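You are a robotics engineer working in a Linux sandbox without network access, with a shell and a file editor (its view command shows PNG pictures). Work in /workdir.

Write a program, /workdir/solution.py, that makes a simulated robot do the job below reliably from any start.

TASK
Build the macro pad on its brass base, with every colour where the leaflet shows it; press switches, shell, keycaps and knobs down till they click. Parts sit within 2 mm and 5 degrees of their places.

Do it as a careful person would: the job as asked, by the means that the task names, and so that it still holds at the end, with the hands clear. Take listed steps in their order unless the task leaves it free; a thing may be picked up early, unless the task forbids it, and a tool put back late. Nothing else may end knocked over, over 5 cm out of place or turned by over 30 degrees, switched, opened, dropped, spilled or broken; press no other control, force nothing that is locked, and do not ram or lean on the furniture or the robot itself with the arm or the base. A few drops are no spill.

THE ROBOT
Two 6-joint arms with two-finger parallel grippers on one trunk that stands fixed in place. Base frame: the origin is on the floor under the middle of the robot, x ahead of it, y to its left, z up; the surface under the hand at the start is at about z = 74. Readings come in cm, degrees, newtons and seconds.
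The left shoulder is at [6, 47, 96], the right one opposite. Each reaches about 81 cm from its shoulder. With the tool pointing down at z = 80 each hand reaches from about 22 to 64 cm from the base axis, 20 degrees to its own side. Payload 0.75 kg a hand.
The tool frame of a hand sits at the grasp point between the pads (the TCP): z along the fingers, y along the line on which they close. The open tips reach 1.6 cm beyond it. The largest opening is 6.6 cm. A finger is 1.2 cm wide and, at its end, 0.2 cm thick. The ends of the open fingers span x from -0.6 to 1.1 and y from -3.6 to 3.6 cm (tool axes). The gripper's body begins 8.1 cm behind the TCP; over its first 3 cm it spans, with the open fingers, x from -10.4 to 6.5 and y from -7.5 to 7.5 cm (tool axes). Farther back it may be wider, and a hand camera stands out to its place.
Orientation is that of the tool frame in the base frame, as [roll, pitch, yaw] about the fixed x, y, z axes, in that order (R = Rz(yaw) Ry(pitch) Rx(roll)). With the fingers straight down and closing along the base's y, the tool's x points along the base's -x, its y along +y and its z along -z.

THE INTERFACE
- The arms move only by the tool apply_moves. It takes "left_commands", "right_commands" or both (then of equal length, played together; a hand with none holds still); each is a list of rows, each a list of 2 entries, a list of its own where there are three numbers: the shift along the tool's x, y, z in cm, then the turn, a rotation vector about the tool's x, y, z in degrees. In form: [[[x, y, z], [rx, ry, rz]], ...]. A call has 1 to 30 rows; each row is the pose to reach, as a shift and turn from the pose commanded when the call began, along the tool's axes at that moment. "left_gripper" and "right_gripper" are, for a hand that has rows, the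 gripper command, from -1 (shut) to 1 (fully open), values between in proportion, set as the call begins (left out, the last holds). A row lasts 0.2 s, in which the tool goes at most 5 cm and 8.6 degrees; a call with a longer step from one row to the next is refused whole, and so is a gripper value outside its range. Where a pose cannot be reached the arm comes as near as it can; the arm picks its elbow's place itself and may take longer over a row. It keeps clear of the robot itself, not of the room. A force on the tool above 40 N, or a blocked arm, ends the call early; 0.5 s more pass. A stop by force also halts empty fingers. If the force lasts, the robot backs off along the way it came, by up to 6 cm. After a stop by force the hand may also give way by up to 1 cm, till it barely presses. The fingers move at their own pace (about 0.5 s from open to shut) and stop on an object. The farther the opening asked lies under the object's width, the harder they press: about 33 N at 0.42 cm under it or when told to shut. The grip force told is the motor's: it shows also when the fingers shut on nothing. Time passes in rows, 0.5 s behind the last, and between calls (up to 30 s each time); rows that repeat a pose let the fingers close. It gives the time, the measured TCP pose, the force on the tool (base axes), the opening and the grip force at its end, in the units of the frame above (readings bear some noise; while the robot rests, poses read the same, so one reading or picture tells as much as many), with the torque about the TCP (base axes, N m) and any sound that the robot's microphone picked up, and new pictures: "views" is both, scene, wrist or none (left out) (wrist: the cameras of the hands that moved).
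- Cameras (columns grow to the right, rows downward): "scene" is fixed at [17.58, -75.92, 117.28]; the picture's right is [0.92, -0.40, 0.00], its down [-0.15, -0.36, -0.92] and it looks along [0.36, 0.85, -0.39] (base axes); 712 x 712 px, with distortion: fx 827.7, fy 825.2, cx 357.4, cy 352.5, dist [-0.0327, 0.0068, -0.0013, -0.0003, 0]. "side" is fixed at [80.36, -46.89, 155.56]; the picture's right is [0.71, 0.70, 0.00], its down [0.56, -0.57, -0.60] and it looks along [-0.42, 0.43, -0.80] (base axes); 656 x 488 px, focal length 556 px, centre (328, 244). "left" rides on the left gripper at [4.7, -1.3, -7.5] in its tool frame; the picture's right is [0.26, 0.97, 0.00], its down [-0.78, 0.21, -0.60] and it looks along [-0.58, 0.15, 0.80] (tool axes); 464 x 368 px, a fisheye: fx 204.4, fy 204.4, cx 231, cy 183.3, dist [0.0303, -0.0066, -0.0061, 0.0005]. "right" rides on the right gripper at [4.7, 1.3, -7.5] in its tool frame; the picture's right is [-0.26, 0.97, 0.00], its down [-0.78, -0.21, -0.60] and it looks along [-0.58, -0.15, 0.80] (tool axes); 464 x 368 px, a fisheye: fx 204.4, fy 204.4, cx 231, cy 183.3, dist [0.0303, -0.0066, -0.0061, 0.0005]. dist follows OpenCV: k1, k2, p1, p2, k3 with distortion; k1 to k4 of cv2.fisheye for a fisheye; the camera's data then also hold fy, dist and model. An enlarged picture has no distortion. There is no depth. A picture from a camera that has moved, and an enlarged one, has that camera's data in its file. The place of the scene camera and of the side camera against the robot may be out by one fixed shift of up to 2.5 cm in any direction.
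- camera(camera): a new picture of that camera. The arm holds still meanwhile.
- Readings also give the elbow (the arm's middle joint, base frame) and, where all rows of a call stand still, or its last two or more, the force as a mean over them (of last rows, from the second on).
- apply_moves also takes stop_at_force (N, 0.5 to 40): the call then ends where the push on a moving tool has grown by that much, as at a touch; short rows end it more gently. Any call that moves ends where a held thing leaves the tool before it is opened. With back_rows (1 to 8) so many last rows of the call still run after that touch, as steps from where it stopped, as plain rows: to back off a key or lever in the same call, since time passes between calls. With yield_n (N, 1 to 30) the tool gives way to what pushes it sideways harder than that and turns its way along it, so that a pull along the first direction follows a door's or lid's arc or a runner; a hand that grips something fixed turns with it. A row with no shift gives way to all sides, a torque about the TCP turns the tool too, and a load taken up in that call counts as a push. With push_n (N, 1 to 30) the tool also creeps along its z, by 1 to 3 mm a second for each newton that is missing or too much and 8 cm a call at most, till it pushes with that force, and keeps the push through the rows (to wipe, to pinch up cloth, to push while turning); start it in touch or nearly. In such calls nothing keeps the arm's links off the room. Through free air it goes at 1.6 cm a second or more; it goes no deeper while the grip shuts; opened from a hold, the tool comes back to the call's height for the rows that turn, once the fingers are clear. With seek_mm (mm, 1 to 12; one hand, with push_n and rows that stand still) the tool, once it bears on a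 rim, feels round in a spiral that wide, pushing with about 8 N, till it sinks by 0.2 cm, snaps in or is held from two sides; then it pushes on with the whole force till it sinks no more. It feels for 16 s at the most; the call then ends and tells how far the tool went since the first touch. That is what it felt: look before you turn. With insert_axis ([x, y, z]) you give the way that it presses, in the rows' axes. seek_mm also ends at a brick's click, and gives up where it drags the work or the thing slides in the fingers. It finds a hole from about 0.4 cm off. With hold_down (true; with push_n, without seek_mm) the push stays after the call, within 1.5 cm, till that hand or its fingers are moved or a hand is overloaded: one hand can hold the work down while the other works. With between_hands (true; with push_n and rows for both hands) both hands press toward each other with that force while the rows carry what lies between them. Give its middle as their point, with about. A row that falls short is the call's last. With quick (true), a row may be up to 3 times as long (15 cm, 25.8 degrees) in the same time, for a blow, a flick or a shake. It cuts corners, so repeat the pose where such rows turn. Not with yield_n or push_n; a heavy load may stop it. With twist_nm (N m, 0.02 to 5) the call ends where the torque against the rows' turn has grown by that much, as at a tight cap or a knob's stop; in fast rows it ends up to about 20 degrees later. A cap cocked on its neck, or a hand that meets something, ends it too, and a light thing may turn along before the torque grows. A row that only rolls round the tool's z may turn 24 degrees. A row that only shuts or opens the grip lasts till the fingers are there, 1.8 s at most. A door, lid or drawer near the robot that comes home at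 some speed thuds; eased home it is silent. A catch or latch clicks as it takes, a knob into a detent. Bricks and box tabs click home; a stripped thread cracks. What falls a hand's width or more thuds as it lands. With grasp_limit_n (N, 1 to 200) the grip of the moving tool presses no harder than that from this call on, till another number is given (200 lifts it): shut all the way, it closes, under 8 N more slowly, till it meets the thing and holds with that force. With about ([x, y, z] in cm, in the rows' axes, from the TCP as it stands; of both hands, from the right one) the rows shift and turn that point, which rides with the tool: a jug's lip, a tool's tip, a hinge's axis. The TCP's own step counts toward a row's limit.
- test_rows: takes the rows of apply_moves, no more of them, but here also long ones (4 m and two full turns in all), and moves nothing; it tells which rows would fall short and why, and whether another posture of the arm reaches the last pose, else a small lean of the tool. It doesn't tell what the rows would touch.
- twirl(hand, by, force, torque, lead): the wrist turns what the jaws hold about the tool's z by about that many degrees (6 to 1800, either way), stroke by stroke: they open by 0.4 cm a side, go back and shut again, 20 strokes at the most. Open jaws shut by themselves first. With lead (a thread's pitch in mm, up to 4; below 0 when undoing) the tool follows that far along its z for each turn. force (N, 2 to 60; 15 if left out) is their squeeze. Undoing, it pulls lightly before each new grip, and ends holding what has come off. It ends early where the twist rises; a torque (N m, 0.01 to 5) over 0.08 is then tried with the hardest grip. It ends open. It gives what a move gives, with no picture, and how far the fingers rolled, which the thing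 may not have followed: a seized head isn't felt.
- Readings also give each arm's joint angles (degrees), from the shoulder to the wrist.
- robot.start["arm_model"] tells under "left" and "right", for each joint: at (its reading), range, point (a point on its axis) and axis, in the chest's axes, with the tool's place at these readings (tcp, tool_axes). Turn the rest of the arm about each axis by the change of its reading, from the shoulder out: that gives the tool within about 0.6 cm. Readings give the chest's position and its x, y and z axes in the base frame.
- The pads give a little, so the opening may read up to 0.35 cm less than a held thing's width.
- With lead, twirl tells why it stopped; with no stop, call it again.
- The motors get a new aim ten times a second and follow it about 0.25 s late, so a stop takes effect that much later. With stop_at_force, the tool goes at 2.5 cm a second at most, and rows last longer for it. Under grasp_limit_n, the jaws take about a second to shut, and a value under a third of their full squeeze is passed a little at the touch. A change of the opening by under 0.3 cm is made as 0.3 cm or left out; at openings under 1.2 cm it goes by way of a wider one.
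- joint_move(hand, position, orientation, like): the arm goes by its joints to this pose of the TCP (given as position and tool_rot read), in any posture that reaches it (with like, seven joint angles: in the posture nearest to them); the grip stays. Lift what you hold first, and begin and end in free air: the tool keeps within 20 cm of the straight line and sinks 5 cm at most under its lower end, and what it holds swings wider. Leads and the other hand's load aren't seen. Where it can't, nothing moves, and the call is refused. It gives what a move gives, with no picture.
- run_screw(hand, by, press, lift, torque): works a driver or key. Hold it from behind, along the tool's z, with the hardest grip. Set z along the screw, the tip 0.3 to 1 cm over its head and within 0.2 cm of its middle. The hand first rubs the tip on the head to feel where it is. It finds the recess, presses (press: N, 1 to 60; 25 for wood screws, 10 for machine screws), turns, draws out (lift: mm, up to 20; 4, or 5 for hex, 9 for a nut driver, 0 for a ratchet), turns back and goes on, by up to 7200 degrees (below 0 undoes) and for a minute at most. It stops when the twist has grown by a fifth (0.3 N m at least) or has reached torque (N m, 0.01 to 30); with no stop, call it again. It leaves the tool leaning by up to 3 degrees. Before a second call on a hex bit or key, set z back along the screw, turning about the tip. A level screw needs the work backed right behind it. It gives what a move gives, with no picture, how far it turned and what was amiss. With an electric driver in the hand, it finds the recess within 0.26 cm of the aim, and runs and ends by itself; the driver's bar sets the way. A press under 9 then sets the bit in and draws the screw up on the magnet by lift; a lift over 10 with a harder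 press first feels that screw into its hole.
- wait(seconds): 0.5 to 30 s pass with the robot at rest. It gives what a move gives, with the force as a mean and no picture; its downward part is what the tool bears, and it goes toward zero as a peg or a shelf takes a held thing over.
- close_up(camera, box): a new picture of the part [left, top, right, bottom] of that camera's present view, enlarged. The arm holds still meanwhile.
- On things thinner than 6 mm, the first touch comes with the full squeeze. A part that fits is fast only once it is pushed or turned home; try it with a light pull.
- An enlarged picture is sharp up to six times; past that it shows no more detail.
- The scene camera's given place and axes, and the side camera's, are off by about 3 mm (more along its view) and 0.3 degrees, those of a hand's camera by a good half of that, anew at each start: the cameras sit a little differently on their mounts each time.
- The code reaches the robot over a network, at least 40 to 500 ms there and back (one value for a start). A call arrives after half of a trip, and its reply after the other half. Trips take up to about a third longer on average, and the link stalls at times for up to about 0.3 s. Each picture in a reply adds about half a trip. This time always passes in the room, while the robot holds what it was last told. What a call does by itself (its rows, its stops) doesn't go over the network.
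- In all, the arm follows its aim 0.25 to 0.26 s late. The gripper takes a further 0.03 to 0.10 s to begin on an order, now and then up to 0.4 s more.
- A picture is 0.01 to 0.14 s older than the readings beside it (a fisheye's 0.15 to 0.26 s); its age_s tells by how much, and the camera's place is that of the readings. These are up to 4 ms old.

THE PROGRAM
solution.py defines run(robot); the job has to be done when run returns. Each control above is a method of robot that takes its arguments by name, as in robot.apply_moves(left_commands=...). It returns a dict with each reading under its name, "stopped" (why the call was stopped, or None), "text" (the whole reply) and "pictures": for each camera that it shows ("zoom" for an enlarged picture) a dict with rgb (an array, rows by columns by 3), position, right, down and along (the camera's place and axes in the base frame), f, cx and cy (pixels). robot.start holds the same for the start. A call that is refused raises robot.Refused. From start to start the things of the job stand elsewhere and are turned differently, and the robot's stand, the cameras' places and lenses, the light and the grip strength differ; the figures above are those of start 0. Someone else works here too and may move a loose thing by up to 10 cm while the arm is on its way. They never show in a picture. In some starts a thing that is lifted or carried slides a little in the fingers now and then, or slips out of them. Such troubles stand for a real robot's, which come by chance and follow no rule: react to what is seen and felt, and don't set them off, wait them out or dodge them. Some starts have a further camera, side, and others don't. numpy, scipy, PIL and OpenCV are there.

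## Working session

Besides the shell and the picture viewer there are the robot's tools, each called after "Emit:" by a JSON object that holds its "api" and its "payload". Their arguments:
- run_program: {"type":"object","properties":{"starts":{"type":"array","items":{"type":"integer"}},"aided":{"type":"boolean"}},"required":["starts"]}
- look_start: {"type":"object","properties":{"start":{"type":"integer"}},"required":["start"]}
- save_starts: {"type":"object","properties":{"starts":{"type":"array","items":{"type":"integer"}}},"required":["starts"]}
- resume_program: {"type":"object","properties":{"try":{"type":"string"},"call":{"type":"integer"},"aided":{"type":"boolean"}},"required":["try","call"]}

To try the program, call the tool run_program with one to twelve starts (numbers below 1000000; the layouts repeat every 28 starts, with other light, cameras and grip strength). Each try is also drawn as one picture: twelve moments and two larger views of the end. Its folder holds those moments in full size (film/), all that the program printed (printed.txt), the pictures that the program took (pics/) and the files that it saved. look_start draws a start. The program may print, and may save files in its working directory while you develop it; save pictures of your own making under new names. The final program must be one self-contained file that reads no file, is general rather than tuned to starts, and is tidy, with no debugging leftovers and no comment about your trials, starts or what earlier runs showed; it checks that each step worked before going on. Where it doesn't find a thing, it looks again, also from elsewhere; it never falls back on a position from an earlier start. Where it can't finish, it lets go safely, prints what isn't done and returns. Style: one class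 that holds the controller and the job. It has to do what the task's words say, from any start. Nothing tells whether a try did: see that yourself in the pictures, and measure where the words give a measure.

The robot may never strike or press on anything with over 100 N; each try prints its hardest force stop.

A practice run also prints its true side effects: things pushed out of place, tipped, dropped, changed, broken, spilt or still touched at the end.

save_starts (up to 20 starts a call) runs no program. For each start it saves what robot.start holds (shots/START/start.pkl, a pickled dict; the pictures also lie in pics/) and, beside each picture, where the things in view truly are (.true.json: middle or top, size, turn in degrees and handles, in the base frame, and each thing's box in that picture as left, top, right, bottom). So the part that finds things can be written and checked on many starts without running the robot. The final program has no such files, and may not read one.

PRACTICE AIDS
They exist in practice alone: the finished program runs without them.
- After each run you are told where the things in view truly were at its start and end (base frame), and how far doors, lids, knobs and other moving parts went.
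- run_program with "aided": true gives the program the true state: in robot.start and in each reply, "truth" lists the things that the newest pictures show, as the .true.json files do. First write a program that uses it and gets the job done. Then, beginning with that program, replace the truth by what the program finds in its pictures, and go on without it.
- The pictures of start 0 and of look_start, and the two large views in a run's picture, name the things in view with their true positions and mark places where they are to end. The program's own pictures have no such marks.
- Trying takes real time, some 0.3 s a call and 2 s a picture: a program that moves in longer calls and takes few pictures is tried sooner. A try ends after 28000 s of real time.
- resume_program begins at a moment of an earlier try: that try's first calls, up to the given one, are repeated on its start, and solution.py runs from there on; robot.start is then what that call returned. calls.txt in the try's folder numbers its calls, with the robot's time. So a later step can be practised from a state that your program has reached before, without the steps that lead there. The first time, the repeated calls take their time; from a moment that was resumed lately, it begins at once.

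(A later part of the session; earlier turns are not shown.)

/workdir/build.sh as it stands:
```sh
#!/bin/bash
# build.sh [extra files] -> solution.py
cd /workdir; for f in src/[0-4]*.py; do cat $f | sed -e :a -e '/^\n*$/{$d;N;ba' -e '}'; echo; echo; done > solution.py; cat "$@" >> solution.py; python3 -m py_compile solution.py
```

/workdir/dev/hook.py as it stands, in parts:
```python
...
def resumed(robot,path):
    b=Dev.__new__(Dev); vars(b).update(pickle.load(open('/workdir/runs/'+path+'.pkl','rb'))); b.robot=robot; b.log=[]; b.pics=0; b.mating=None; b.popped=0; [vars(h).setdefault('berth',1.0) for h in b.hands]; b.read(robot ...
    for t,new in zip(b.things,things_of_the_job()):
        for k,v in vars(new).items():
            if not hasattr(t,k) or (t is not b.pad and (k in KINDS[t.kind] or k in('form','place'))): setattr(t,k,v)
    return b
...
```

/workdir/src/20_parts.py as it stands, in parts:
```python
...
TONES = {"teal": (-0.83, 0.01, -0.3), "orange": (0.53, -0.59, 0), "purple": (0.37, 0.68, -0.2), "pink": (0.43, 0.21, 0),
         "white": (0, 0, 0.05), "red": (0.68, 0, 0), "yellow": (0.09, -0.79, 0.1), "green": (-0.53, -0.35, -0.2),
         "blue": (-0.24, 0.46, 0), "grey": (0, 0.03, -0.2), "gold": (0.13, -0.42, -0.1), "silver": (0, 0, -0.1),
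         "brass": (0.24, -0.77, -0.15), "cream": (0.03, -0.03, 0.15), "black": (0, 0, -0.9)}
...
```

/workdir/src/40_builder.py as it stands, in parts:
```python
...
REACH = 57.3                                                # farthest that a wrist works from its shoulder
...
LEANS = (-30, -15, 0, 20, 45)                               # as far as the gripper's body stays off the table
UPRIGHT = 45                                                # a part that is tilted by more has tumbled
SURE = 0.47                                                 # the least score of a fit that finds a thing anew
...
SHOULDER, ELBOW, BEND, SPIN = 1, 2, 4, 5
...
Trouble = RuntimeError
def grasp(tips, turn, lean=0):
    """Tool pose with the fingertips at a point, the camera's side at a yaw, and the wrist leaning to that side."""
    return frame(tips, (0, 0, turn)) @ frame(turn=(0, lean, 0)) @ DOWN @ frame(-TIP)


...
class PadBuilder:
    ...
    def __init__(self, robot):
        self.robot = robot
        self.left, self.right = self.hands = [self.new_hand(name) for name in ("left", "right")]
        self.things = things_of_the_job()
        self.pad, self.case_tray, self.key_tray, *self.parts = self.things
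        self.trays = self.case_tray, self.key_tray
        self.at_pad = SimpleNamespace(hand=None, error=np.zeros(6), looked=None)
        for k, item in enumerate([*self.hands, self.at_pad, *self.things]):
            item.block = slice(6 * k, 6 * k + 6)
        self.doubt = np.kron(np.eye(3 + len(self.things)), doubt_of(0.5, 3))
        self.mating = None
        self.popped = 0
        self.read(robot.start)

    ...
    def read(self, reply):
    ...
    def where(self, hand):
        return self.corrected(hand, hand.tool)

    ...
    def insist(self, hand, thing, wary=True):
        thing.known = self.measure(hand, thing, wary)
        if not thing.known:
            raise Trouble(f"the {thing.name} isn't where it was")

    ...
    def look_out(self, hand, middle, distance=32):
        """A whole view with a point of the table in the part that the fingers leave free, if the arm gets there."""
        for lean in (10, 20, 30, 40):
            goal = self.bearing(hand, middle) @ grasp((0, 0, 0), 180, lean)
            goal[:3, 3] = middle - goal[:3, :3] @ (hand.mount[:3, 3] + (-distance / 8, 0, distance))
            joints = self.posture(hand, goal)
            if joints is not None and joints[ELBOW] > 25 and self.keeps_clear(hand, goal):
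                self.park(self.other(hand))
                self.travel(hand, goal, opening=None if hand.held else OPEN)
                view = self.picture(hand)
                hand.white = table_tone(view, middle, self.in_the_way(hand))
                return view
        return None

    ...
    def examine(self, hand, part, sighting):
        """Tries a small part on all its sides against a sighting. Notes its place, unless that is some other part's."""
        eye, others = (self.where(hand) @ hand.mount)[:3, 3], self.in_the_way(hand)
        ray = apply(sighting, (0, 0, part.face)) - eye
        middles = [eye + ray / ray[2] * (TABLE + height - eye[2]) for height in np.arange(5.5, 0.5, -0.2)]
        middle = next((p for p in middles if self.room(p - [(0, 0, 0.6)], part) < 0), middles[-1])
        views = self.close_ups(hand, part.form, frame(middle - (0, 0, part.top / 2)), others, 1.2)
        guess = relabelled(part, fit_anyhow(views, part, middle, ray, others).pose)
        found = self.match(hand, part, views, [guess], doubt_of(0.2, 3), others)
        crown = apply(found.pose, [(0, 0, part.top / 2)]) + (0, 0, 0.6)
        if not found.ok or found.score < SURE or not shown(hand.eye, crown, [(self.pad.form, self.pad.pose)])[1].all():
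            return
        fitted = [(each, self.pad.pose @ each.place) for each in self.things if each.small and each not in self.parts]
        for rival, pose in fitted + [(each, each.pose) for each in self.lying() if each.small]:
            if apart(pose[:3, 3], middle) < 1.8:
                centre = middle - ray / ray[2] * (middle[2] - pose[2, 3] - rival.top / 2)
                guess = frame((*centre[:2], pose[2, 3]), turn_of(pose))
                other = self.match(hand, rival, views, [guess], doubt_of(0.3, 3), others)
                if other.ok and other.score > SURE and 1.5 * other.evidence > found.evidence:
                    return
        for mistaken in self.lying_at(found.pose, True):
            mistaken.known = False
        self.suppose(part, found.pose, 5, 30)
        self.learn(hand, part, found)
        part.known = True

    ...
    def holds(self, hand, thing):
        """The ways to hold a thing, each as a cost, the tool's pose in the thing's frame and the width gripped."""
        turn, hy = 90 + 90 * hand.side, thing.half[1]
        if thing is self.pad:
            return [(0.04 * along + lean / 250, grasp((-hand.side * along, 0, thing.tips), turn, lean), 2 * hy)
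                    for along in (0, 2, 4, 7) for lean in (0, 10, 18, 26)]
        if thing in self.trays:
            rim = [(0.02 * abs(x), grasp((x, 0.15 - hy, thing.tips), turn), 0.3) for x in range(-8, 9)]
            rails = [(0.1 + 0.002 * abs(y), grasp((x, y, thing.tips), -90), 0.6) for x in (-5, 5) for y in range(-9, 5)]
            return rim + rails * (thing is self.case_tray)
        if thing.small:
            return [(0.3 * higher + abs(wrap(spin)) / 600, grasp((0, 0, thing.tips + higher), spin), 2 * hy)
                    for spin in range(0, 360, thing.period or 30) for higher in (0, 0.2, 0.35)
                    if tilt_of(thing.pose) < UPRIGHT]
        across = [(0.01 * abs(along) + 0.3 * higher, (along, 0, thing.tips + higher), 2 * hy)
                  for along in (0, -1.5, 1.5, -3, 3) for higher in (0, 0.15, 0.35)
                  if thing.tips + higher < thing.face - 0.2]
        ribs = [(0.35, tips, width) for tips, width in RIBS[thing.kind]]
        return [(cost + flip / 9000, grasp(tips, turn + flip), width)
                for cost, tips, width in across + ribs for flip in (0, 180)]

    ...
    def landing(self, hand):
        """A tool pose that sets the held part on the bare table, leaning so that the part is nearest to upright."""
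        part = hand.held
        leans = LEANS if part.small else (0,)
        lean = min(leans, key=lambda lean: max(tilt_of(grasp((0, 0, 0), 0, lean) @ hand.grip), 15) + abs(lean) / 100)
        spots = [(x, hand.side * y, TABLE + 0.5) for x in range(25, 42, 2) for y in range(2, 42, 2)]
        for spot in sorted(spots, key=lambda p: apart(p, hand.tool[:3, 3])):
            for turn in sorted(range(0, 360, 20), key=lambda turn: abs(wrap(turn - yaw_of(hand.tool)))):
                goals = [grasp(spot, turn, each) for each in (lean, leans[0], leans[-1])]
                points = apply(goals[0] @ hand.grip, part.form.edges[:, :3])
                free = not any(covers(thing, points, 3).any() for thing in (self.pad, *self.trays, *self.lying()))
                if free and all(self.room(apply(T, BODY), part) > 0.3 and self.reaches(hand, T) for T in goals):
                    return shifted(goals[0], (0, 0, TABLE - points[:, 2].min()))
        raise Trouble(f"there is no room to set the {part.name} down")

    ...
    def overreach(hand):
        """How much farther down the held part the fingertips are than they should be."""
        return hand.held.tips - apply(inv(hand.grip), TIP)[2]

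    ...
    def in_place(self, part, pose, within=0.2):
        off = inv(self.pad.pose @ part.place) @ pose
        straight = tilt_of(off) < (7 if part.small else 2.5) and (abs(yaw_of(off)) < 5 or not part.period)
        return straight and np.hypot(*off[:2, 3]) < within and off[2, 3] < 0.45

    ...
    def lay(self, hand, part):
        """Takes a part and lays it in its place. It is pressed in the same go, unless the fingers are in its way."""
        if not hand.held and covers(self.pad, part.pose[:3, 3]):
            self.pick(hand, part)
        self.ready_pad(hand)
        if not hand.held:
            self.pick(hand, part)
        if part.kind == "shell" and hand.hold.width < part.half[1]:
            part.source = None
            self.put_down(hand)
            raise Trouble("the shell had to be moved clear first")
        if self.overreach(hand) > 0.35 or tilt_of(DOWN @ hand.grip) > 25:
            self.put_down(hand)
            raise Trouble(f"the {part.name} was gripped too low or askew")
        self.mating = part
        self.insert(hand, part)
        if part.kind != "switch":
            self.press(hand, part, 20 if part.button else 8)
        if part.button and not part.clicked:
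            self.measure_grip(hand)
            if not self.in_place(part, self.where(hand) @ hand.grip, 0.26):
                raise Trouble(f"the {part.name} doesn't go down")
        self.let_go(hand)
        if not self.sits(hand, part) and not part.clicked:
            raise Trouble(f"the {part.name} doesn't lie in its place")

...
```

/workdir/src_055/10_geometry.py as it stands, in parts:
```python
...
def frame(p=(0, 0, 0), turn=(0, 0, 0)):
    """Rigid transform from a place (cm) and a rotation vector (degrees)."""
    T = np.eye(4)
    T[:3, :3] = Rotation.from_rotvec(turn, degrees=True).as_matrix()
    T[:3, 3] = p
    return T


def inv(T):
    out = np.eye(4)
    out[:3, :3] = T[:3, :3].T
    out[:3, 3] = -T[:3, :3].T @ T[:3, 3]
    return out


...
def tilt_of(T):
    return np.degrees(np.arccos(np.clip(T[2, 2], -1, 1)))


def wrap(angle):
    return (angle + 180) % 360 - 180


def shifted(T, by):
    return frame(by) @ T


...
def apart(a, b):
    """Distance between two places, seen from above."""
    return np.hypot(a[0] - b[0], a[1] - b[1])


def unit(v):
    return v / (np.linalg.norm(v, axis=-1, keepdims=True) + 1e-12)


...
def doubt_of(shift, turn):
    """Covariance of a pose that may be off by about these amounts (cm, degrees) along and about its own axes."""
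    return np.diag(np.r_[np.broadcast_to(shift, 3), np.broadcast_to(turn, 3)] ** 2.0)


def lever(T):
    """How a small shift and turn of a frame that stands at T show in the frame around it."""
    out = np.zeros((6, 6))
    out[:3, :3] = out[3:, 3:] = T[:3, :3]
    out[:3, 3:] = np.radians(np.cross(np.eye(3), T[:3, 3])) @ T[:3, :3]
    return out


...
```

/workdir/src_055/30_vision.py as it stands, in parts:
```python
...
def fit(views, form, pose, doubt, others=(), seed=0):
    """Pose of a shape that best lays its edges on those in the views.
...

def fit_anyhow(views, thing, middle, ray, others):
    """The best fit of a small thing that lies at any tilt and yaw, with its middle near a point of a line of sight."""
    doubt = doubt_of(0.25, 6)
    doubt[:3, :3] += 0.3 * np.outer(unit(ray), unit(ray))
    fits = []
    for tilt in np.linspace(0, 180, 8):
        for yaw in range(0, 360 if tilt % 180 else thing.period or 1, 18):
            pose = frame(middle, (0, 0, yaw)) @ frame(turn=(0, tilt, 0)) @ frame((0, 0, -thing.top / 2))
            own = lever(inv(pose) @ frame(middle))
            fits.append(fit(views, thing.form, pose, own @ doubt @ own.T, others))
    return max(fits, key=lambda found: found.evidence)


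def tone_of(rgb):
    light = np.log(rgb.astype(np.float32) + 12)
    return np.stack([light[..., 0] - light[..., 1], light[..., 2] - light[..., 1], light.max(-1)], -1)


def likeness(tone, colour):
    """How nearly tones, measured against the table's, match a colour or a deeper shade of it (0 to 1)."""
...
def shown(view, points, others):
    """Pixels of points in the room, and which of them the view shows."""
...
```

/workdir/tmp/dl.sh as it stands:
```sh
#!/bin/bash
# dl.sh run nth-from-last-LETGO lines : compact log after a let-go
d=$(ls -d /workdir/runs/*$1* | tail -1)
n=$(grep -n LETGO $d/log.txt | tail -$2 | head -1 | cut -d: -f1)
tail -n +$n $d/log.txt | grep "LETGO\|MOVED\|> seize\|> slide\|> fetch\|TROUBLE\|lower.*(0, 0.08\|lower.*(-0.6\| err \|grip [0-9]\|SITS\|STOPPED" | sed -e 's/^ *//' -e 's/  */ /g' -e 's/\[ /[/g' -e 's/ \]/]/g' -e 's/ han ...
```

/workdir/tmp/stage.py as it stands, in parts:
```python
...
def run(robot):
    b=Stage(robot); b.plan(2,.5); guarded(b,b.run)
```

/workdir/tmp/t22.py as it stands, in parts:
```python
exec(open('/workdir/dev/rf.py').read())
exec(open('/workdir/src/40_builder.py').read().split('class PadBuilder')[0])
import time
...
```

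```bash
cd /workdir && cp -r src src_063 && python3 - <<'EOF'
import re
p='src/30_vision.py'; s=open(p).read()
old=s[s.index('def fit_anyhow'):s.index('def tone_of')]
new='''def fit_anyhow(views, thing, middle, ray, others):
    """The best fit of a small thing that lies turned in any way, with its middle near a point of a line of sight."""
    doubt = doubt_of(0.25, 6)
    doubt[:3, :3] += 0.3 * np.outer(unit(ray), unit(ray))
    fits = []
    for spin in range(0, thing.period or 1, 30):
        for tilt in np.linspace(0, 180, 8):
            for yaw in range(0, 360 if tilt % 180 else thing.period or 1, 18):
                turned = frame(middle, (0, 0, yaw)) @ frame(turn=(0, tilt, 0))
                pose = turned @ frame((0, 0, -thing.top / 2), (0, 0, spin))
                own = lever(inv(pose) @ frame(middle))
                fits.append(fit(views, thing.form, pose, own @ doubt @ own.T, others))
        best = max(fits, key=lambda found: found.evidence)
        if best.score > thing.good + 0.2:
            break
    return best


'''
s=s.replace(old,new); open(p,'w').write(s)

p='src/40_builder.py'; s=open(p).read()
def rep(a,b):
    global s
    assert s.count(a)==1,(s.count(a),a)
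    s=s.replace(a,b)
rep('''        self.popped = 0
        self.read(robot.start)''','''        self.popped = self.misses = 0
        self.read(robot.start)''')
rep('''        """A whole view with a point of the table in the part that the fingers leave free, if the arm gets there."""
        for lean in (10, 20, 30, 40):''','''        """A whole view with a point of the table in the part that the fingers leave free, if the arm gets there.

        After a search that failed, it is taken from another angle.
        """
        for lean in np.roll((10, 20, 30, 40), -self.misses):''')
rep('''        if not thing.known:
            raise Trouble(f"the {thing.name} is nowhere to be seen")''','''        self.misses = 0 if thing.known else self.misses + 1
        if not thing.known:
            raise Trouble(f"the {thing.name} is nowhere to be seen")''')
rep('''        if not found.ok or found.score < SURE or not shown(hand.eye, crown, [(self.pad.form, self.pad.pose)])[1].all():
            return''','''        sure = found.ok and found.score > SURE - 0.06 * np.hypot(*TONES[part.colour][:2])
        if not sure or not shown(hand.eye, crown, [(self.pad.form, self.pad.pose)])[1].all():
            return''')
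rep('''            return [(0.3 * higher + abs(wrap(spin)) / 600, grasp((0, 0, thing.tips + higher), spin), 2 * hy)
                    for spin in range(0, 360, thing.period or 30) for higher in (0, 0.2, 0.35)
                    if tilt_of(thing.pose) < UPRIGHT]''','''            return [(0.3 * higher + abs(wrap(spin)) / 600, grasp((0, 0, thing.tips + higher), spin), 2 * hy)
                    for spin in range(0, 360, thing.period or 30) for higher in (0, 0.2, 0.35)
                    if tilt_of(thing.pose) < UPRIGHT and abs((thing.pose @ frame(turn=(0, 0, spin)))[2, 1]) < 0.44]''')
rep('''        part = hand.held
        leans = LEANS if part.small else (0,)''','''        def cramped(p):
            return part.small and (p[0] < 31 or apart(p, hand.chain.points[SHOULDER]) > REACH - 10)

        part = hand.held
        leans = LEANS if part.small else (0,)''')
rep('''key=lambda p: apart(p, hand.tool[:3, 3])):''','''key=lambda p: (cramped(p), apart(p, hand.tool[:3, 3]))):''')
rep('''            if not self.in_place(part, self.where(hand) @ hand.grip, 0.26):''','''            pose = shifted(self.where(hand) @ hand.grip, (0, 0, -np.clip(self.overreach(hand), 0, 0.15)))
            if not self.in_place(part, pose, 0.26):''')
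open(p,'w').write(s)
EOF
sed -i 's/b.popped=0;/b.popped=b.misses=0;/' dev/hook.py
awk 'length>120' src/*.py; ./build.sh dev/hook.py tmp/stage.py
grep -n "LETGO" runs/063_start307/log.txt | tail -3;  tmp/dl.sh 063_start307 1 60 | tail -45
```

```text
257:[287] LETGO silver plate [-1.84  5.06  3.48  0.    0.    6.38]
295:[321] LETGO silver plate [0.56 3.21 2.96 0.   0.   8.8 ]
445:[492] LETGO orange switch [ 0.05 -0.18  2.87  0.    0.    0.  ]
err [0.64 -0.51 0.74 179.29] tilt 104.7/105
[577] lower 3 (0, 0.08) [0.01 0.02 0.06 -0.04 -0.05 0.08] [-2.7 -5.7 1.2] 2.8
grip 1.45 [-0.5 -0.7 0.1]
[595] > seize right orange switch hold [0. 0. 0.38 0. 0. 0.] cost -0.24
err [0.34 -0.34 0.49 -179.52] tilt 33.5/32
[607] lower 4 (0, 0.08) [0.03 0.05 0.03 0.59 0.01 0.08] [-0.3 -3. 1.6] 2.8
grip 1.42 [1.5 2.3 0.4]
err [0.29 0.02 -0.01 0.41] tilt 0.1/0
[629] !! assemble: the orange switch doesn't go down 
err [0.31 0.03 -0.01 0.12] tilt 0.1/0
[658] !! assemble: the orange switch doesn't go down 
[682] > seize right orange switch hold [0. 0. 0.38 0. 0. -90.] cost 0.42
err [-0.07 -0.15 0.73 -270.33] tilt 31.2/32
[693] lower 4 (0, 0.08) [0.03 0.01 -0.08 -0.09 0.11 0.03] [0.6 0.5 1.] 2.8
grip 1.54 [-1.3 -2.9 -0.5]
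[696] !! measure_grip: the orange switch doesn't sit in the fingers as it should 
[699] !! measure_grip: the orange switch doesn't sit in the fingers as it should 
MOVED 713 orange switch [36.7, -2.0, 75.3] -40.0 -> [36.7, -2.0, 74.8] -41.0 tilt 32 [73.6, 76.0]
[720] > seize right orange switch hold [0. 0. 0.38 0. 0. -90.] cost 0.42
err [0.44 0.27 0.72 90.33] tilt 32.0/32
[731] lower 4 (0, 0.08) [-0.01 0. -0.05 -0.31 -0.01 -0.12] [-0.3 1.1 1.3] 2.8
grip 1.54 [-0.8 -0.3 1.1]
[734] !! measure_grip: the orange switch doesn't sit in the fingers as it should 
[737] !! measure_grip: the orange switch doesn't sit in the fingers as it should 
[759] > seize right orange switch hold [0. 0. 0.38 0. 0. -90.] cost 0.42
err [0.39 0.3 0.69 90.06] tilt 31.9/32
[771] lower 5 (0, 0.08) [-0.04 0.01 -0.17 -0.35 0.31 0.03] [-0.7 -0.8 -0.2] 2.8
[776] lower 4 (0, 0.08) [0.01 0.01 -0.04 -0.44 0.52 0.03] [-1.6 -2.3 0.9] 2.8
grip 1.54 [0.3 -0.2 1.]
[779] !! measure_grip: the orange switch doesn't sit in the fingers as it should 
[782] !! measure_grip: the orange switch doesn't sit in the fingers as it should 
err [0.32 -0.18 0. 0.33] tilt 0.0/0
[806] > seize left black case tray hold [-5. 0. 0.75 0. 0. -90.] cost -0.65
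err [0.38 -0.13 0. 0.57] tilt 0.0/0
[817] lower 3 (0, 0.08) [-0.02 -0.01 0.01 0.06 -0.01 -0.08] [-1.7 0.2 1.] 2.8
grip 0.56 [-3. 1.4 3.2]
MOVED 819 cream shell [38.8, 31.2, 76.2] 122.0 -> [47.5, 31.3, 76.2] 122.0 tilt 2 [75.2, 77.2]
err [-0.05 0.51 -0. 0.74] tilt 0.0/0
[878] > seize right black key tray hold [0. -8.6 0.75 0. 0. 0.] cost -0.75
err [-0.05 0.47 -0. 0.26] tilt 0.0/0
[888] lower 3 (0, 0.08) [-0.02 0.02 -0. 0.05 0.06 -0.06] [-0.6 -0.4 0.4] 2.5
grip 0.25 [-0.6 0.3 6.5]
MOVED 890 purple switch [54.4, -36.3, 75.8] -86.0 -> [60.9, -30.7, 75.8] -90.0 tilt 0 [74.9, 76.7]
MOVED 890 pink switch [53.6, -23.8, 75.8] -90.0 -> [60.8, -18.1, 75.8] -93.0 tilt 0 [74.9, 76.7]
MOVED 890 white switch [53.9, -28.0, 75.8] -87.0 -> [60.9, -22.3, 75.8] -90.0 tilt 0 [74.9, 76.7]
```

```bash
cd /workdir && sed -i 's/b.plan(2,.5)/b.plan(0,.4)/' tmp/stage.py && ./build.sh dev/hook.py tmp/stage.py
```

```text
(no output)
```

Emit:
{"api": "run_program", "payload": {"starts": [313,314,315,316,317,318,319,320], "aided": true}}

```text
start 313: the program ran to its end; ended at 2994 s after 1725 calls; force stops 0; side effects: none; picture: runs/064_start313/film.png
truly, at the start (base frame, cm): green pad board middle [60.0, 31.5, 76.4], turned -90.0 degrees; silver pad plate middle [68.1, 31.5, 75.4], turned -90.0 degrees; cream pad shell middle [51.9, 31.5, 76.0], turned -90.0 degrees; teal pad switch middle [61.8, -25.9, 75.8], turned -87.0 degrees; orange pad switch middle [61.2, -13.4, 75.8], turned -87.0 degrees; purple pad switch middle [62.0, -30.1, 75.8], turned -87.0 degrees; pink pad switch middle [61.4, -17.6, 75.8], turned -87.0 degrees; white pad switch middle [61.6, -21.7, 75.8], turned -87.0 degrees; red pad keycap middle [56.4, -17.6, 75.0], turned -87.0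 degrees; yellow pad keycap middle [57.0, -30.8, 75.0], turned -87.0 degrees; green pad keycap middle [56.6, -22.0, 75.0], turned -87.0 degrees; blue pad keycap middle [56.2, -13.2, 75.0], turned -87.0 degrees; grey pad keycap middle [56.8, -26.4, 75.0], turned -87.0 degrees; gold pad knob middle [51.8, -25.7, 75.1], turned -87.0 degrees; silver pad knob middle [51.4, -18.7, 75.1], turned -87.0 degrees; brass pad base middle [54.0, 5.0, 75.1], turned -90.0 degrees
truly, at the end (base frame, cm): green pad board middle [53.8, 5.1, 76.7], turned -95.0 degrees; silver pad plate middle [53.8, 5.1, 76.0], turned -95.0 degrees; cream pad shell middle [53.8, 5.1, 75.9], turned -95.0 degrees; teal pad switch middle [54.3, 11.5, 76.3], turned 85.0 degrees; orange pad switch middle [54.2, 9.6, 76.3], turned -95.0 degrees; purple pad switch middle [54.0, 7.7, 76.3], turned -95.0 degrees; pink pad switch middle [53.8, 5.8, 76.3], turned -5.0 degrees; white pad switch middle [53.7, 3.9, 76.3], turned -95.0 degrees; red pad keycap middle [54.3, 11.5, 77.3], turned -95.0 degrees; yellow pad keycap middle [54.2, 9.6, 77.3], turned 174.0 degrees; green pad keycap middle [54.0, 7.7, 77.3], turned -95.0 degrees; blue pad keycap middle [53.8, 5.8, 77.3], turned -95.0 degrees; grey pad keycap middle [53.7, 3.9, 77.3], turned -95.0 degrees; gold pad knob middle [53.5, 1.2, 77.6], turned -96.0 degrees; silver pad knob middle [53.2, -1.6, 77.6], turned -96.0 degrees; black key parts tray middle [57.4, -21.9, 74.7], turned -85.0 degrees
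Try 1: the yellow keycap isn't where it was.
Try 2: the yellow keycap isn't where it was.
Try 3: the yellow keycap is nowhere to be seen.
Try 4: the fingers don't get round the yellow keycap.
Try 5: the fingers don't get round the yellow keycap.
The macro pad is built.

start 314: the program ran to its end; ended at 10941 s after 2572 calls; force stops 0; side effects: none; picture: runs/064_start314/film.png
truly, at the start (base frame, cm): green pad board middle [59.9, 33.7, 76.4], turned -78.0 degrees; silver pad plate middle [68.1, 31.5, 75.4], turned -90.0 degrees; cream pad shell middle [51.9, 31.5, 76.0], turned -90.0 degrees; teal pad switch middle [61.5, -25.7, 75.8], turned -90.0 degrees; orange pad switch middle [61.5, -13.1, 75.8], turned -90.0 degrees; purple pad switch middle [61.5, -29.9, 75.8], turned -90.0 degrees; pink pad switch middle [61.5, -17.3, 75.8], turned -90.0 degrees; white pad switch middle [61.5, -21.5, 75.8], turned -90.0 degrees; red pad keycap middle [56.5, -17.1, 75.0], turned -90.0 degrees; yellow pad keycap middle [56.5, -30.3, 75.0], turned -90.0 degrees; green pad keycap middle [56.5, -21.5, 75.0], turned -90.0 degrees; blue pad keycap middle [56.5, -12.7, 75.0], turned -90.0 degrees; grey pad keycap middle [56.5, -25.9, 75.0], turned -90.0 degrees; gold pad knob middle [51.5, -25.0, 75.1], turned -90.0 degrees; silver pad knob middle [51.5, -18.0, 75.1], turned -90.0 degrees; black key parts tray middle [56.5, -21.5, 74.7], turned -90.0 degrees
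truly, at the end (base frame, cm): green pad board middle [53.7, 4.7, 76.7], turned -92.0 degrees; silver pad plate middle [53.7, 4.7, 76.0], turned -92.0 degrees; cream pad shell middle [53.7, 4.6, 75.9], turned -92.0 degrees; teal pad switch middle [53.9, 11.1, 76.3], turned -92.0 degrees; orange pad switch middle [53.8, 9.2, 76.3], turned -91.0 degrees; purple pad switch middle [53.8, 7.3, 76.3], turned -92.0 degrees; pink pad switch middle [53.7, 5.4, 76.3], turned -92.0 degrees; white pad switch middle [53.7, 3.4, 76.3], turned -92.0 degrees; red pad keycap middle [53.9, 11.1, 77.3], turned -92.0 degrees; yellow pad keycap middle [53.8, 9.2, 77.3], turned -92.0 degrees; green pad keycap middle [53.8, 7.3, 77.3], turned -92.0 degrees; blue pad keycap middle [53.7, 5.4, 77.3], turned -92.0 degrees; grey pad keycap middle [23.8, -3.9, 74.6], turned -90.0 degrees; gold pad knob middle [53.4, -25.2, 75.1], turned -91.0 degrees; silver pad knob middle [53.5, -18.3, 75.1], turned -91.0 degrees; black key parts tray middle [59.0, -21.9, 74.7], turned -91.0 degrees
Try 1: the fingers don't get round the green keycap.
Try 2: the right hand fell short.
Try 1: the grey keycap isn't where it was.
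Try 2: the grip on the grey keycap missed.
Try 3: the grey keycap isn't where it was.
Try 4: the grey keycap isn't where it was.
Try 5: the grip on the grey keycap missed.
Try 6: the grey keycap is nowhere to be seen.
Try 7: the grey keycap isn't where it was.
Try 8: the grey keycap isn't where it was.
Try 1: the fingers don't get round the black key tray.
Not done: fitting the grey keycap, fitting the gold knob, fitting the silver knob.

start 315: the program ran to its end; ended at 3761 s after 3027 calls; force stops 0; side effects: none; picture: runs/064_start315/film.png
truly, at the start (base frame, cm): green pad board middle [55.6, 41.6, 76.4], turned -86.0 degrees; silver pad plate middle [63.1, 36.5, 75.4], turned -90.0 degrees; cream pad shell middle [46.5, 30.8, 76.0], turned 97.0 degrees; teal pad switch middle [55.5, -22.4, 75.8], turned -94.0 degrees; orange pad switch middle [56.3, -9.9, 75.8], turned -94.0 degrees; purple pad switch middle [55.2, -26.6, 75.8], turned -94.0 degrees; pink pad switch middle [56.0, -14.1, 75.8], turned -94.0 degrees; white pad switch middle [55.8, -18.2, 75.8], turned -94.0 degrees; red pad keycap middle [51.1, -13.5, 75.0], turned -94.0 degrees; yellow pad keycap middle [50.2, -26.7, 75.0], turned -94.0 degrees; green pad keycap middle [50.8, -17.9, 75.0], turned -94.0 degrees; blue pad keycap middle [51.3, -9.1, 75.0], turned -94.0 degrees; grey pad keycap middle [50.5, -22.3, 75.0], turned -94.0 degrees; gold pad knob middle [45.6, -21.1, 75.1], turned -94.0 degrees; silver pad knob middle [46.0, -14.1, 75.1], turned -94.0 degrees; brass pad base middle [49.0, 10.0, 75.1], turned -90.0 degrees
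truly, at the end (base frame, cm): green pad board middle [28.5, -2.9, 76.7], turned -91.0 degrees; silver pad plate middle [28.7, -3.1, 77.5], turned -82.0 degrees; cream pad shell middle [47.7, 29.8, 76.0], turned 89.0 degrees; teal pad switch middle [28.0, 3.2, 77.7], turned -82.0 degrees; orange pad switch middle [28.3, 1.4, 77.7], turned -174.0 degrees; purple pad switch middle [55.2, -27.0, 75.8], turned -91.0 degrees; pink pad switch middle [55.3, -14.6, 75.8], turned -94.0 degrees; white pad switch middle [55.2, -18.7, 75.8], turned -93.0 degrees; red pad keycap middle [49.9, -14.2, 75.0], turned -91.0 degrees; yellow pad keycap middle [49.9, -27.5, 75.0], turned -91.0 degrees; green pad keycap middle [50.1, -18.6, 75.0], turned -91.0 degrees; blue pad keycap middle [50.2, -9.9, 75.0], turned -91.0 degrees; grey pad keycap middle [50.0, -23.1, 75.0], turned -91.0 degrees; gold pad knob middle [45.1, -22.2, 75.1], turned -91.0 degrees; silver pad knob middle [44.8, -15.1, 75.1], turned -90.0 degrees; black case parts tray middle [55.0, 36.6, 74.7], turned -90.0 degrees
Try 1: the orange switch doesn't slide into its place.
Try 2: the orange switch doesn't slide into its place.
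Try 3: the fingers don't get round the orange switch.
Try 4: the orange switch doesn't slide into its place.
Try 1: the brass base isn't where it was.
Try 2: the brass base is nowhere to be seen.
Try 3: the brass base is nowhere to be seen.
Try 4: the brass base is nowhere to be seen.
Try 5: the brass base is nowhere to be seen.
Try 6: the brass base is nowhere to be seen.
Try 7: the brass base is nowhere to be seen.
Try 8: the brass base is nowhere to be seen.
Try 1: the brass base is nowhere to be seen.
Try 2: the brass base is nowhere to be seen.
Try 3: the brass base is nowhere to be seen.
Try 4: the brass base is nowhere to be seen.
Try 5: the brass base isn't where it was.
Try 6: the brass base is nowhere to be seen.
Try 7: the brass base is nowhere to be seen.
Try 8: the brass base isn't where it was.
Not done: fitting the purple switch, fitting the pink switch, fitting the white switch, fitting the cream shell, fitting the red keycap, fitting the yellow keycap, fitting the green keycap, fitting the blue keycap, fitting the grey keycap, fitting the gold knob, fitting the silver knob, putting the pad back.

start 316: the program ran to its end; ended at 11931 s after 2329 calls; force stops 0; side effects: none; picture: runs/064_start316/film.png
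truly, at the start (base frame, cm): green pad board middle [55.0, 26.5, 76.4], turned -90.0 degrees; silver pad plate middle [63.1, 26.5, 75.4], turned -90.0 degrees; cream pad shell middle [44.2, 20.0, 76.1], turned -117.0 degrees; teal pad switch middle [56.1, -31.3, 75.8], turned -92.0 degrees; orange pad switch middle [56.6, -18.7, 75.8], turned -92.0 degrees; purple pad switch middle [55.9, -35.5, 75.8], turned -92.0 degrees; pink pad switch middle [56.4, -22.9, 75.8], turned -92.0 degrees; white pad switch middle [56.3, -27.1, 75.8], turned -92.0 degrees; red pad keycap middle [51.4, -22.5, 75.0], turned -92.0 degrees; yellow pad keycap middle [50.9, -35.7, 75.0], turned -92.0 degrees; green pad keycap middle [51.3, -26.9, 75.0], turned -92.0 degrees; blue pad keycap middle [51.6, -18.1, 75.0], turned -92.0 degrees; grey pad keycap middle [51.1, -31.3, 75.0], turned -92.0 degrees; gold pad knob middle [46.1, -30.2, 75.1], turned -92.0 degrees; silver pad knob middle [46.4, -23.2, 75.1], turned -92.0 degrees; brass pad base middle [49.0, 0.0, 75.1], turned -90.0 degrees
truly, at the end (base frame, cm): green pad board middle [49.0, 0.0, 76.7], turned -90.0 degrees; silver pad plate middle [49.0, -0.1, 76.0], turned -90.0 degrees; cream pad shell middle [49.0, 0.0, 75.9], turned -91.0 degrees; teal pad switch middle [49.0, 6.3, 76.3], turned -91.0 degrees; orange pad switch middle [49.0, 4.4, 76.3], turned -90.0 degrees; purple pad switch middle [49.0, 2.5, 76.3], turned -90.0 degrees; pink pad switch middle [49.0, 0.6, 76.3], turned -90.0 degrees; white pad switch middle [49.0, -1.3, 76.3], turned -91.0 degrees; red pad keycap middle [49.0, 6.3, 77.3], turned 179.0 degrees; yellow pad keycap middle [49.0, 4.4, 77.3], turned -91.0 degrees; green pad keycap middle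 [49.0, 2.5, 77.3], turned 179.0 degrees; blue pad keycap middle [49.0, 0.6, 77.3], turned -91.0 degrees; grey pad keycap middle [14.9, 5.0, 74.6], turned 17.0 degrees; gold pad knob middle [48.1, -30.6, 75.1], turned -89.0 degrees; silver pad knob middle [48.0, -23.5, 75.1], turned -89.0 degrees; black key parts tray middle [53.2, -27.0, 74.7], turned -89.0 degrees
Try 1: the fingers don't get round the black case tray.
Try 1: the grey keycap isn't where it was.
Try 2: the grey keycap isn't where it was.
Try 3: the grey keycap isn't where it was.
Try 4: the grey keycap is nowhere to be seen.
Try 5: the grey keycap isn't where it was.
Try 6: the grey keycap isn't where it was.
Try 7: the grey keycap is nowhere to be seen.
Try 8: the right hand fell short.
Not done: fitting the grey keycap, fitting the gold knob, fitting the silver knob.

start 317: the program ran to its end; ended at 2006 s after 1066 calls; force stops 0; side effects: none; picture: runs/064_start317/film.png
truly, at the start (base frame, cm): green pad board middle [55.0, 41.5, 76.4], turned -90.0 degrees; silver pad plate middle [63.1, 41.5, 75.4], turned -90.0 degrees; cream pad shell middle [45.2, 41.8, 76.1], turned -101.0 degrees; teal pad switch middle [56.5, -15.7, 75.8], turned -90.0 degrees; orange pad switch middle [56.5, -3.1, 75.8], turned -90.0 degrees; purple pad switch middle [56.5, -19.9, 75.8], turned -90.0 degrees; pink pad switch middle [56.5, -7.3, 75.8], turned -90.0 degrees; white pad switch middle [56.5, -11.5, 75.8], turned -90.0 degrees; red pad keycap middle [51.5, -7.1, 75.0], turned -90.0 degrees; yellow pad keycap middle [51.5, -20.3, 75.0], turned -90.0 degrees; green pad keycap middle [51.5, -11.5, 75.0], turned -90.0 degrees; blue pad keycap middle [51.5, -2.7, 75.0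], turned -90.0 degrees; grey pad keycap middle [51.5, -15.9, 75.0], turned -90.0 degrees; gold pad knob middle [46.5, -15.0, 75.1], turned -90.0 degrees; silver pad knob middle [46.5, -8.0, 75.1], turned -90.0 degrees; brass pad base middle [49.0, 15.0, 75.1], turned -90.0 degrees
truly, at the end (base frame, cm): green pad board middle [49.0, 15.0, 76.7], turned -91.0 degrees; silver pad plate middle [49.0, 14.9, 76.0], turned -91.0 degrees; cream pad shell middle [45.2, 41.8, 76.1], turned -101.0 degrees; teal pad switch middle [49.1, 21.3, 76.3], turned -91.0 degrees; orange pad switch middle [49.1, 19.4, 76.3], turned 179.0 degrees; purple pad switch middle [49.0, 17.5, 76.3], turned -91.0 degrees; pink pad switch middle [49.0, 15.6, 76.7], turned 11.0 degrees; white pad switch middle [55.9, -11.7, 75.8], turned -88.0 degrees; red pad keycap middle [51.0, -7.4, 75.0], turned -88.0 degrees; yellow pad keycap middle [51.4, -20.6, 75.0], turned -88.0 degrees; green pad keycap middle [51.1, -11.8, 75.0], turned -88.0 degrees; blue pad keycap middle [51.0, -3.2, 75.0], turned -89.0 degrees; grey pad keycap middle [51.2, -16.2, 75.0], turned -88.0 degrees; gold pad knob middle [46.0, -15.5, 75.1], turned -88.0 degrees; silver pad knob middle [46.2, -8.5, 75.1], turned -88.0 degrees; teal t-shirt middle [37.8, -58.6, 78.4], its own corners (two of the hem, then the upper outer ends) [[47.7, -62.9, 74.2], [44.5, -61.0, 74.1], [47.6, -54.6, 77.0], [47.5, -56.1, 74.4]], the middle of its top edge [31.2, -56.5, 81.2], 13% lying open
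Try 1: the teal switch isn't where it was.
Try 1: stopped in row 5 (right hand): the held thing left the tool; the commanded pose is now the measured one.
Try 1: the pink switch is out of reach.
Try 2: the pink switch is out of reach.
Try 3: the pink switch is out of reach.
Try 4: the pink switch is out of reach.
Try 5: the pink switch is out of reach.
Try 6: the pink switch is out of reach.
Try 7: the pink switch is out of reach.
Try 8: the pink switch is out of reach.
Not done: fitting the pink switch, fitting the white switch, fitting the cream shell, fitting the red keycap, fitting the yellow keycap, fitting the green keycap, fitting the blue keycap, fitting the grey keycap, fitting the gold knob, fitting the silver knob.

start 318: the program ran to its end; ended at 2480 s after 1256 calls; force stops 0; side effects: none; picture: runs/064_start318/film.png
truly, at the start (base frame, cm): green pad board middle [55.0, 21.5, 76.4], turned -90.0 degrees; silver pad plate middle [63.1, 21.5, 75.4], turned -90.0 degrees; cream pad shell middle [45.6, 20.9, 76.1], turned -112.0 degrees; teal pad switch middle [56.1, -35.8, 75.8], turned -91.0 degrees; orange pad switch middle [56.4, -23.2, 75.8], turned -91.0 degrees; purple pad switch middle [56.1, -40.0, 75.8], turned -91.0 degrees; pink pad switch middle [56.3, -27.4, 75.8], turned -91.0 degrees; white pad switch middle [56.2, -31.6, 75.8], turned -91.0 degrees; red pad keycap middle [51.3, -27.1, 75.0], turned -91.0 degrees; yellow pad keycap middle [51.0, -40.3, 75.0], turned -91.0 degrees; green pad keycap middle [51.2, -31.5, 75.0], turned -91.0 degrees; blue pad keycap middle [51.4, -22.7, 75.0], turned -91.0 degrees; grey pad keycap middle [51.1, -35.9, 75.0], turned -91.0 degrees; gold pad knob middle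 [46.2, -34.8, 75.1], turned -91.0 degrees; silver pad knob middle [46.3, -27.8, 75.1], turned -91.0 degrees; black key parts tray middle [51.2, -31.5, 74.7], turned -91.0 degrees
truly, at the end (base frame, cm): green pad board middle [48.9, -4.9, 76.7], turned -88.0 degrees; silver pad plate middle [48.9, -4.9, 76.0], turned -88.0 degrees; cream pad shell middle [48.9, -4.8, 75.9], turned -89.0 degrees; teal pad switch middle [48.7, 1.5, 76.3], turned -88.0 degrees; orange pad switch middle [48.7, -0.4, 76.3], turned -178.0 degrees; purple pad switch middle [48.8, -2.3, 76.3], turned -88.0 degrees; pink pad switch middle [48.8, -4.2, 76.3], turned -88.0 degrees; white pad switch middle [48.9, -6.1, 76.3], turned -88.0 degrees; red pad keycap middle [48.7, 1.5, 77.3], turned -89.0 degrees; yellow pad keycap middle [48.7, -0.4, 77.3], turned -89.0 degrees; green pad keycap middle [48.8, -2.3, 77.3], turned -89.0 degrees; blue pad keycap middle [48.8, -4.2, 77.3], turned -89.0 degrees; grey pad keycap middle [48.9, -6.1, 77.3], turned -89.0 degrees; gold pad knob middle [49.0, -8.7, 77.6], turned -89.0 degrees; silver pad knob middle [49.0, -11.5, 77.6], turned -17.0 degrees; black key parts tray middle [50.8, -31.5, 74.7], turned -92.0 degrees
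Try 1: the grip on the orange switch missed.
Try 1: the grip on the pink switch missed.
The macro pad is built.

start 319: the program ran to its end; ended at 2702 s after 1757 calls; force stops 0; side effects: none; picture: runs/064_start319/film.png
truly, at the start (base frame, cm): green pad board middle [55.2, 38.7, 76.5], turned -82.0 degrees; silver pad plate middle [62.8, 41.8, 75.4], turned -91.0 degrees; cream pad shell middle [46.6, 42.1, 76.0], turned -91.0 degrees; teal pad switch middle [54.8, -17.7, 75.8], turned -96.0 degrees; orange pad switch middle [56.1, -5.1, 75.8], turned -96.0 degrees; purple pad switch middle [54.4, -21.9, 75.8], turned -96.0 degrees; pink pad switch middle [55.7, -9.3, 75.8], turned -96.0 degrees; white pad switch middle [55.2, -13.5, 75.8], turned -96.0 degrees; red pad keycap middle [50.7, -8.6, 75.0], turned -96.0 degrees; yellow pad keycap middle [49.3, -21.7, 75.0], turned -96.0 degrees; green pad keycap middle [50.2, -13.0, 75.0], turned -96.0 degrees; blue pad keycap middle [51.2, -4.2, 75.0], turned -96.0 degrees; grey pad keycap middle [49.8, -17.4, 75.0], turned -96.0 degrees; gold pad knob middle [44.9, -16.0, 75.1], turned -96.0 degrees; silver pad knob middle [45.6, -9.0, 75.1], turned -96.0 degrees; black key parts tray middle [50.2, -13.0, 74.7], turned -96.0 degrees
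truly, at the end (base frame, cm): green pad board middle [28.6, -2.6, 76.7], turned -90.0 degrees; silver pad plate middle [31.4, -2.4, 75.8], turned -38.0 degrees; cream pad shell middle [46.7, 42.1, 76.0], turned -91.0 degrees; teal pad switch middle [26.4, 1.5, 77.2], turned -38.0 degrees; orange pad switch middle [27.9, 0.4, 76.9], turned -38.0 degrees; purple pad switch middle [29.4, -0.8, 76.6], turned -38.0 degrees; pink pad switch middle [31.0, -2.0, 76.6], turned -38.0 degrees; white pad switch middle [55.5, -13.0, 75.8], turned -95.0 degrees; red pad keycap middle [50.7, -8.1, 75.0], turned -95.0 degrees; yellow pad keycap middle [49.7, -21.3, 75.0], turned -96.0 degrees; green pad keycap middle [50.4, -12.5, 75.0], turned -95.0 degrees; blue pad keycap middle [51.2, -3.8, 75.0], turned -95.0 degrees; grey pad keycap middle [50.0, -16.9, 75.0], turned -95.0 degrees; gold pad knob middle [45.3, -15.6, 75.1], turned -95.0 degrees; silver pad knob middle [45.8, -8.6, 75.1], turned -95.0 degrees; black case parts tray middle [54.8, 42.0, 74.7], turned -91.0 degrees
Try 1: the brass base isn't where it was.
Try 2: the pink switch hasn't clicked.
Try 3: the pink switch hasn't clicked.
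Try 4: the pink switch hasn't clicked.
Try 5: the pink switch hasn't clicked.
Try 6: the pink switch hasn't clicked.
Try 7: the pink switch hasn't clicked.
Try 8: the pink switch hasn't clicked.
Try 1: the brass base isn't where it was.
Try 2: the brass base is nowhere to be seen.
Try 3: the brass base is nowhere to be seen.
Try 4: the brass base is nowhere to be seen.
Try 5: the brass base is nowhere to be seen.
Try 6: the fingers don't get round the brass base.
Try 7: the brass base isn't where it was.
Try 8: the fingers don't get round the brass base.
Not done: fitting the pink switch, fitting the white switch, fitting the cream shell, fitting the red keycap, fitting the yellow keycap, fitting the green keycap, fitting the blue keycap, fitting the grey keycap, fitting the gold knob, fitting the silver knob, putting the pad back.

start 320: the program ran to its end; ended at 1939 s after 1270 calls; force stops 0; side effects: none; picture: runs/064_start320/film.png
truly, at the start (base frame, cm): green pad board middle [55.0, 41.5, 76.4], turned -90.0 degrees; silver pad plate middle [63.1, 41.5, 75.4], turned -90.0 degrees; cream pad shell middle [46.8, 39.2, 76.0], turned 91.0 degrees; teal pad switch middle [56.5, -15.7, 75.8], turned -90.0 degrees; orange pad switch middle [56.5, -3.1, 75.8], turned -90.0 degrees; purple pad switch middle [56.5, -19.9, 75.8], turned -90.0 degrees; pink pad switch middle [56.5, -7.3, 75.8], turned -90.0 degrees; white pad switch middle [56.5, -11.5, 75.8], turned -90.0 degrees; red pad keycap middle [51.5, -7.1, 75.0], turned -90.0 degrees; yellow pad keycap middle [51.5, -20.3, 75.0], turned -90.0 degrees; green pad keycap middle [51.5, -11.5, 75.0], turned -90.0 degrees; blue pad keycap middle [51.5, -2.7, 75.0], turned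 -90.0 degrees; grey pad keycap middle [51.5, -15.9, 75.0], turned -90.0 degrees; gold pad knob middle [46.5, -15.0, 75.1], turned -90.0 degrees; silver pad knob middle [46.5, -8.0, 75.1], turned -90.0 degrees; black key parts tray middle [51.5, -11.5, 74.7], turned -90.0 degrees
truly, at the end (base frame, cm): green pad board middle [48.9, 14.8, 76.7], turned -92.0 degrees; silver pad plate middle [48.9, 14.8, 76.0], turned -92.0 degrees; cream pad shell middle [49.0, 14.8, 75.9], turned -92.0 degrees; teal pad switch middle [49.1, 21.2, 76.3], turned -92.0 degrees; orange pad switch middle [49.1, 19.3, 76.3], turned -92.0 degrees; purple pad switch middle [49.0, 17.4, 76.3], turned 88.0 degrees; pink pad switch middle [48.9, 15.5, 76.3], turned 178.0 degrees; white pad switch middle [48.9, 13.6, 76.3], turned -92.0 degrees; red pad keycap middle [49.1, 21.2, 77.3], turned -92.0 degrees; yellow pad keycap middle [49.1, 19.3, 77.3], turned -92.0 degrees; green pad keycap middle [49.0, 17.4, 77.3], turned -92.0 degrees; blue pad keycap middle [48.9, 15.5, 77.3], turned -92.0 degrees; grey pad keycap middle [48.9, 13.6, 77.3], turned -92.0 degrees; gold pad knob middle [48.8, 10.9, 77.6], turned -91.0 degrees; silver pad knob middle [48.7, 8.1, 77.6], turned -92.0 degrees; teal t-shirt middle [37.9, -58.6, 78.6], its own corners (two of the hem, then the upper outer ends) [[47.7, -62.9, 74.2], [44.5, -61.0, 74.1], [47.5, -54.6, 77.0], [47.5, -56.1, 74.4]], the middle of its top edge [32.0, -56.5, 81.9], 12% lying open
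Try 1: the pink switch doesn't sit in the fingers as it should.
Try 2: the pink switch doesn't sit in the fingers as it should.
Try 3: the pink switch doesn't sit in the fingers as it should.
Try 1: the yellow keycap isn't where it was.
The macro pad is built.
```

```bash
cd /workdir; for r in 313 314 315 316 317 318 319 320; do echo $r $(grep -c LETGO runs/064_start$r/log.txt) $(grep END runs/064_start$r/log.txt); done; tmp/dl.sh 064_start317 1 30
```

```text
313 5 END 1725 t 2993.5 pics 453 cpu 593.676323269
314 4 END 2572 t 10941.0 pics 939 cpu 6867.551200348
315 1 END 3027 t 3761.4 pics 2046 cpu 937.087804175
316 3 END 2329 t 11930.8 pics 1039 cpu 9206.372254887
317 3 END 1066 t 2005.5 pics 273 cpu 300.239456959
318 4 END 1256 t 2479.9 pics 362 cpu 508.422549549
319 2 END 1757 t 2701.8 pics 919 cpu 434.974058692
320 3 END 1270 t 1939.5 pics 336 cpu 216.457144068
[922] LETGO pink switch [0.5 -0.41 2.74 0. 0. 0.]
err [0.51 -0.02 1.09 -0.23] tilt 58.4/59
SITS False [-0.01 -0.01 -0.36 102.] 59
[939] > fetch right pink switch
[939] > seize right pink switch
[939] !! seize: the pink switch is out of reach 
err [0.51 -0.02 1.1 -0.27] tilt 58.3/59
SITS False [-0.01 -0.01 -0.36 102.] 59
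[947] > fetch right pink switch
[947] > seize right pink switch
[947] !! seize: the pink switch is out of reach 
err [0.51 -0.02 1.09 -0.29] tilt 58.3/59
SITS False [-0.01 -0.01 -0.36 102.] 59
[955] > fetch right pink switch
[955] > seize right pink switch
[955] !! seize: the pink switch is out of reach 
err [0.5 -0.01 1.1 -0.3] tilt 58.3/59
SITS False [-0.01 -0.01 -0.36 102.] 59
[963] > fetch right pink switch
[963] > seize right pink switch
[963] !! seize: the pink switch is out of reach 
err [0.5 -0.01 1.09 -0.29] tilt 58.2/59
SITS False [-0.01 -0.01 -0.36 102.] 59
[971] > fetch right pink switch
[971] > seize right pink switch
[971] !! seize: the pink switch is out of reach 
err [0.5 -0.01 1.09 -0.3] tilt 58.2/59
SITS False [-0.01 -0.01 -0.36 102.] 59
[979] > fetch right pink switch
[979] > seize right pink switch
```

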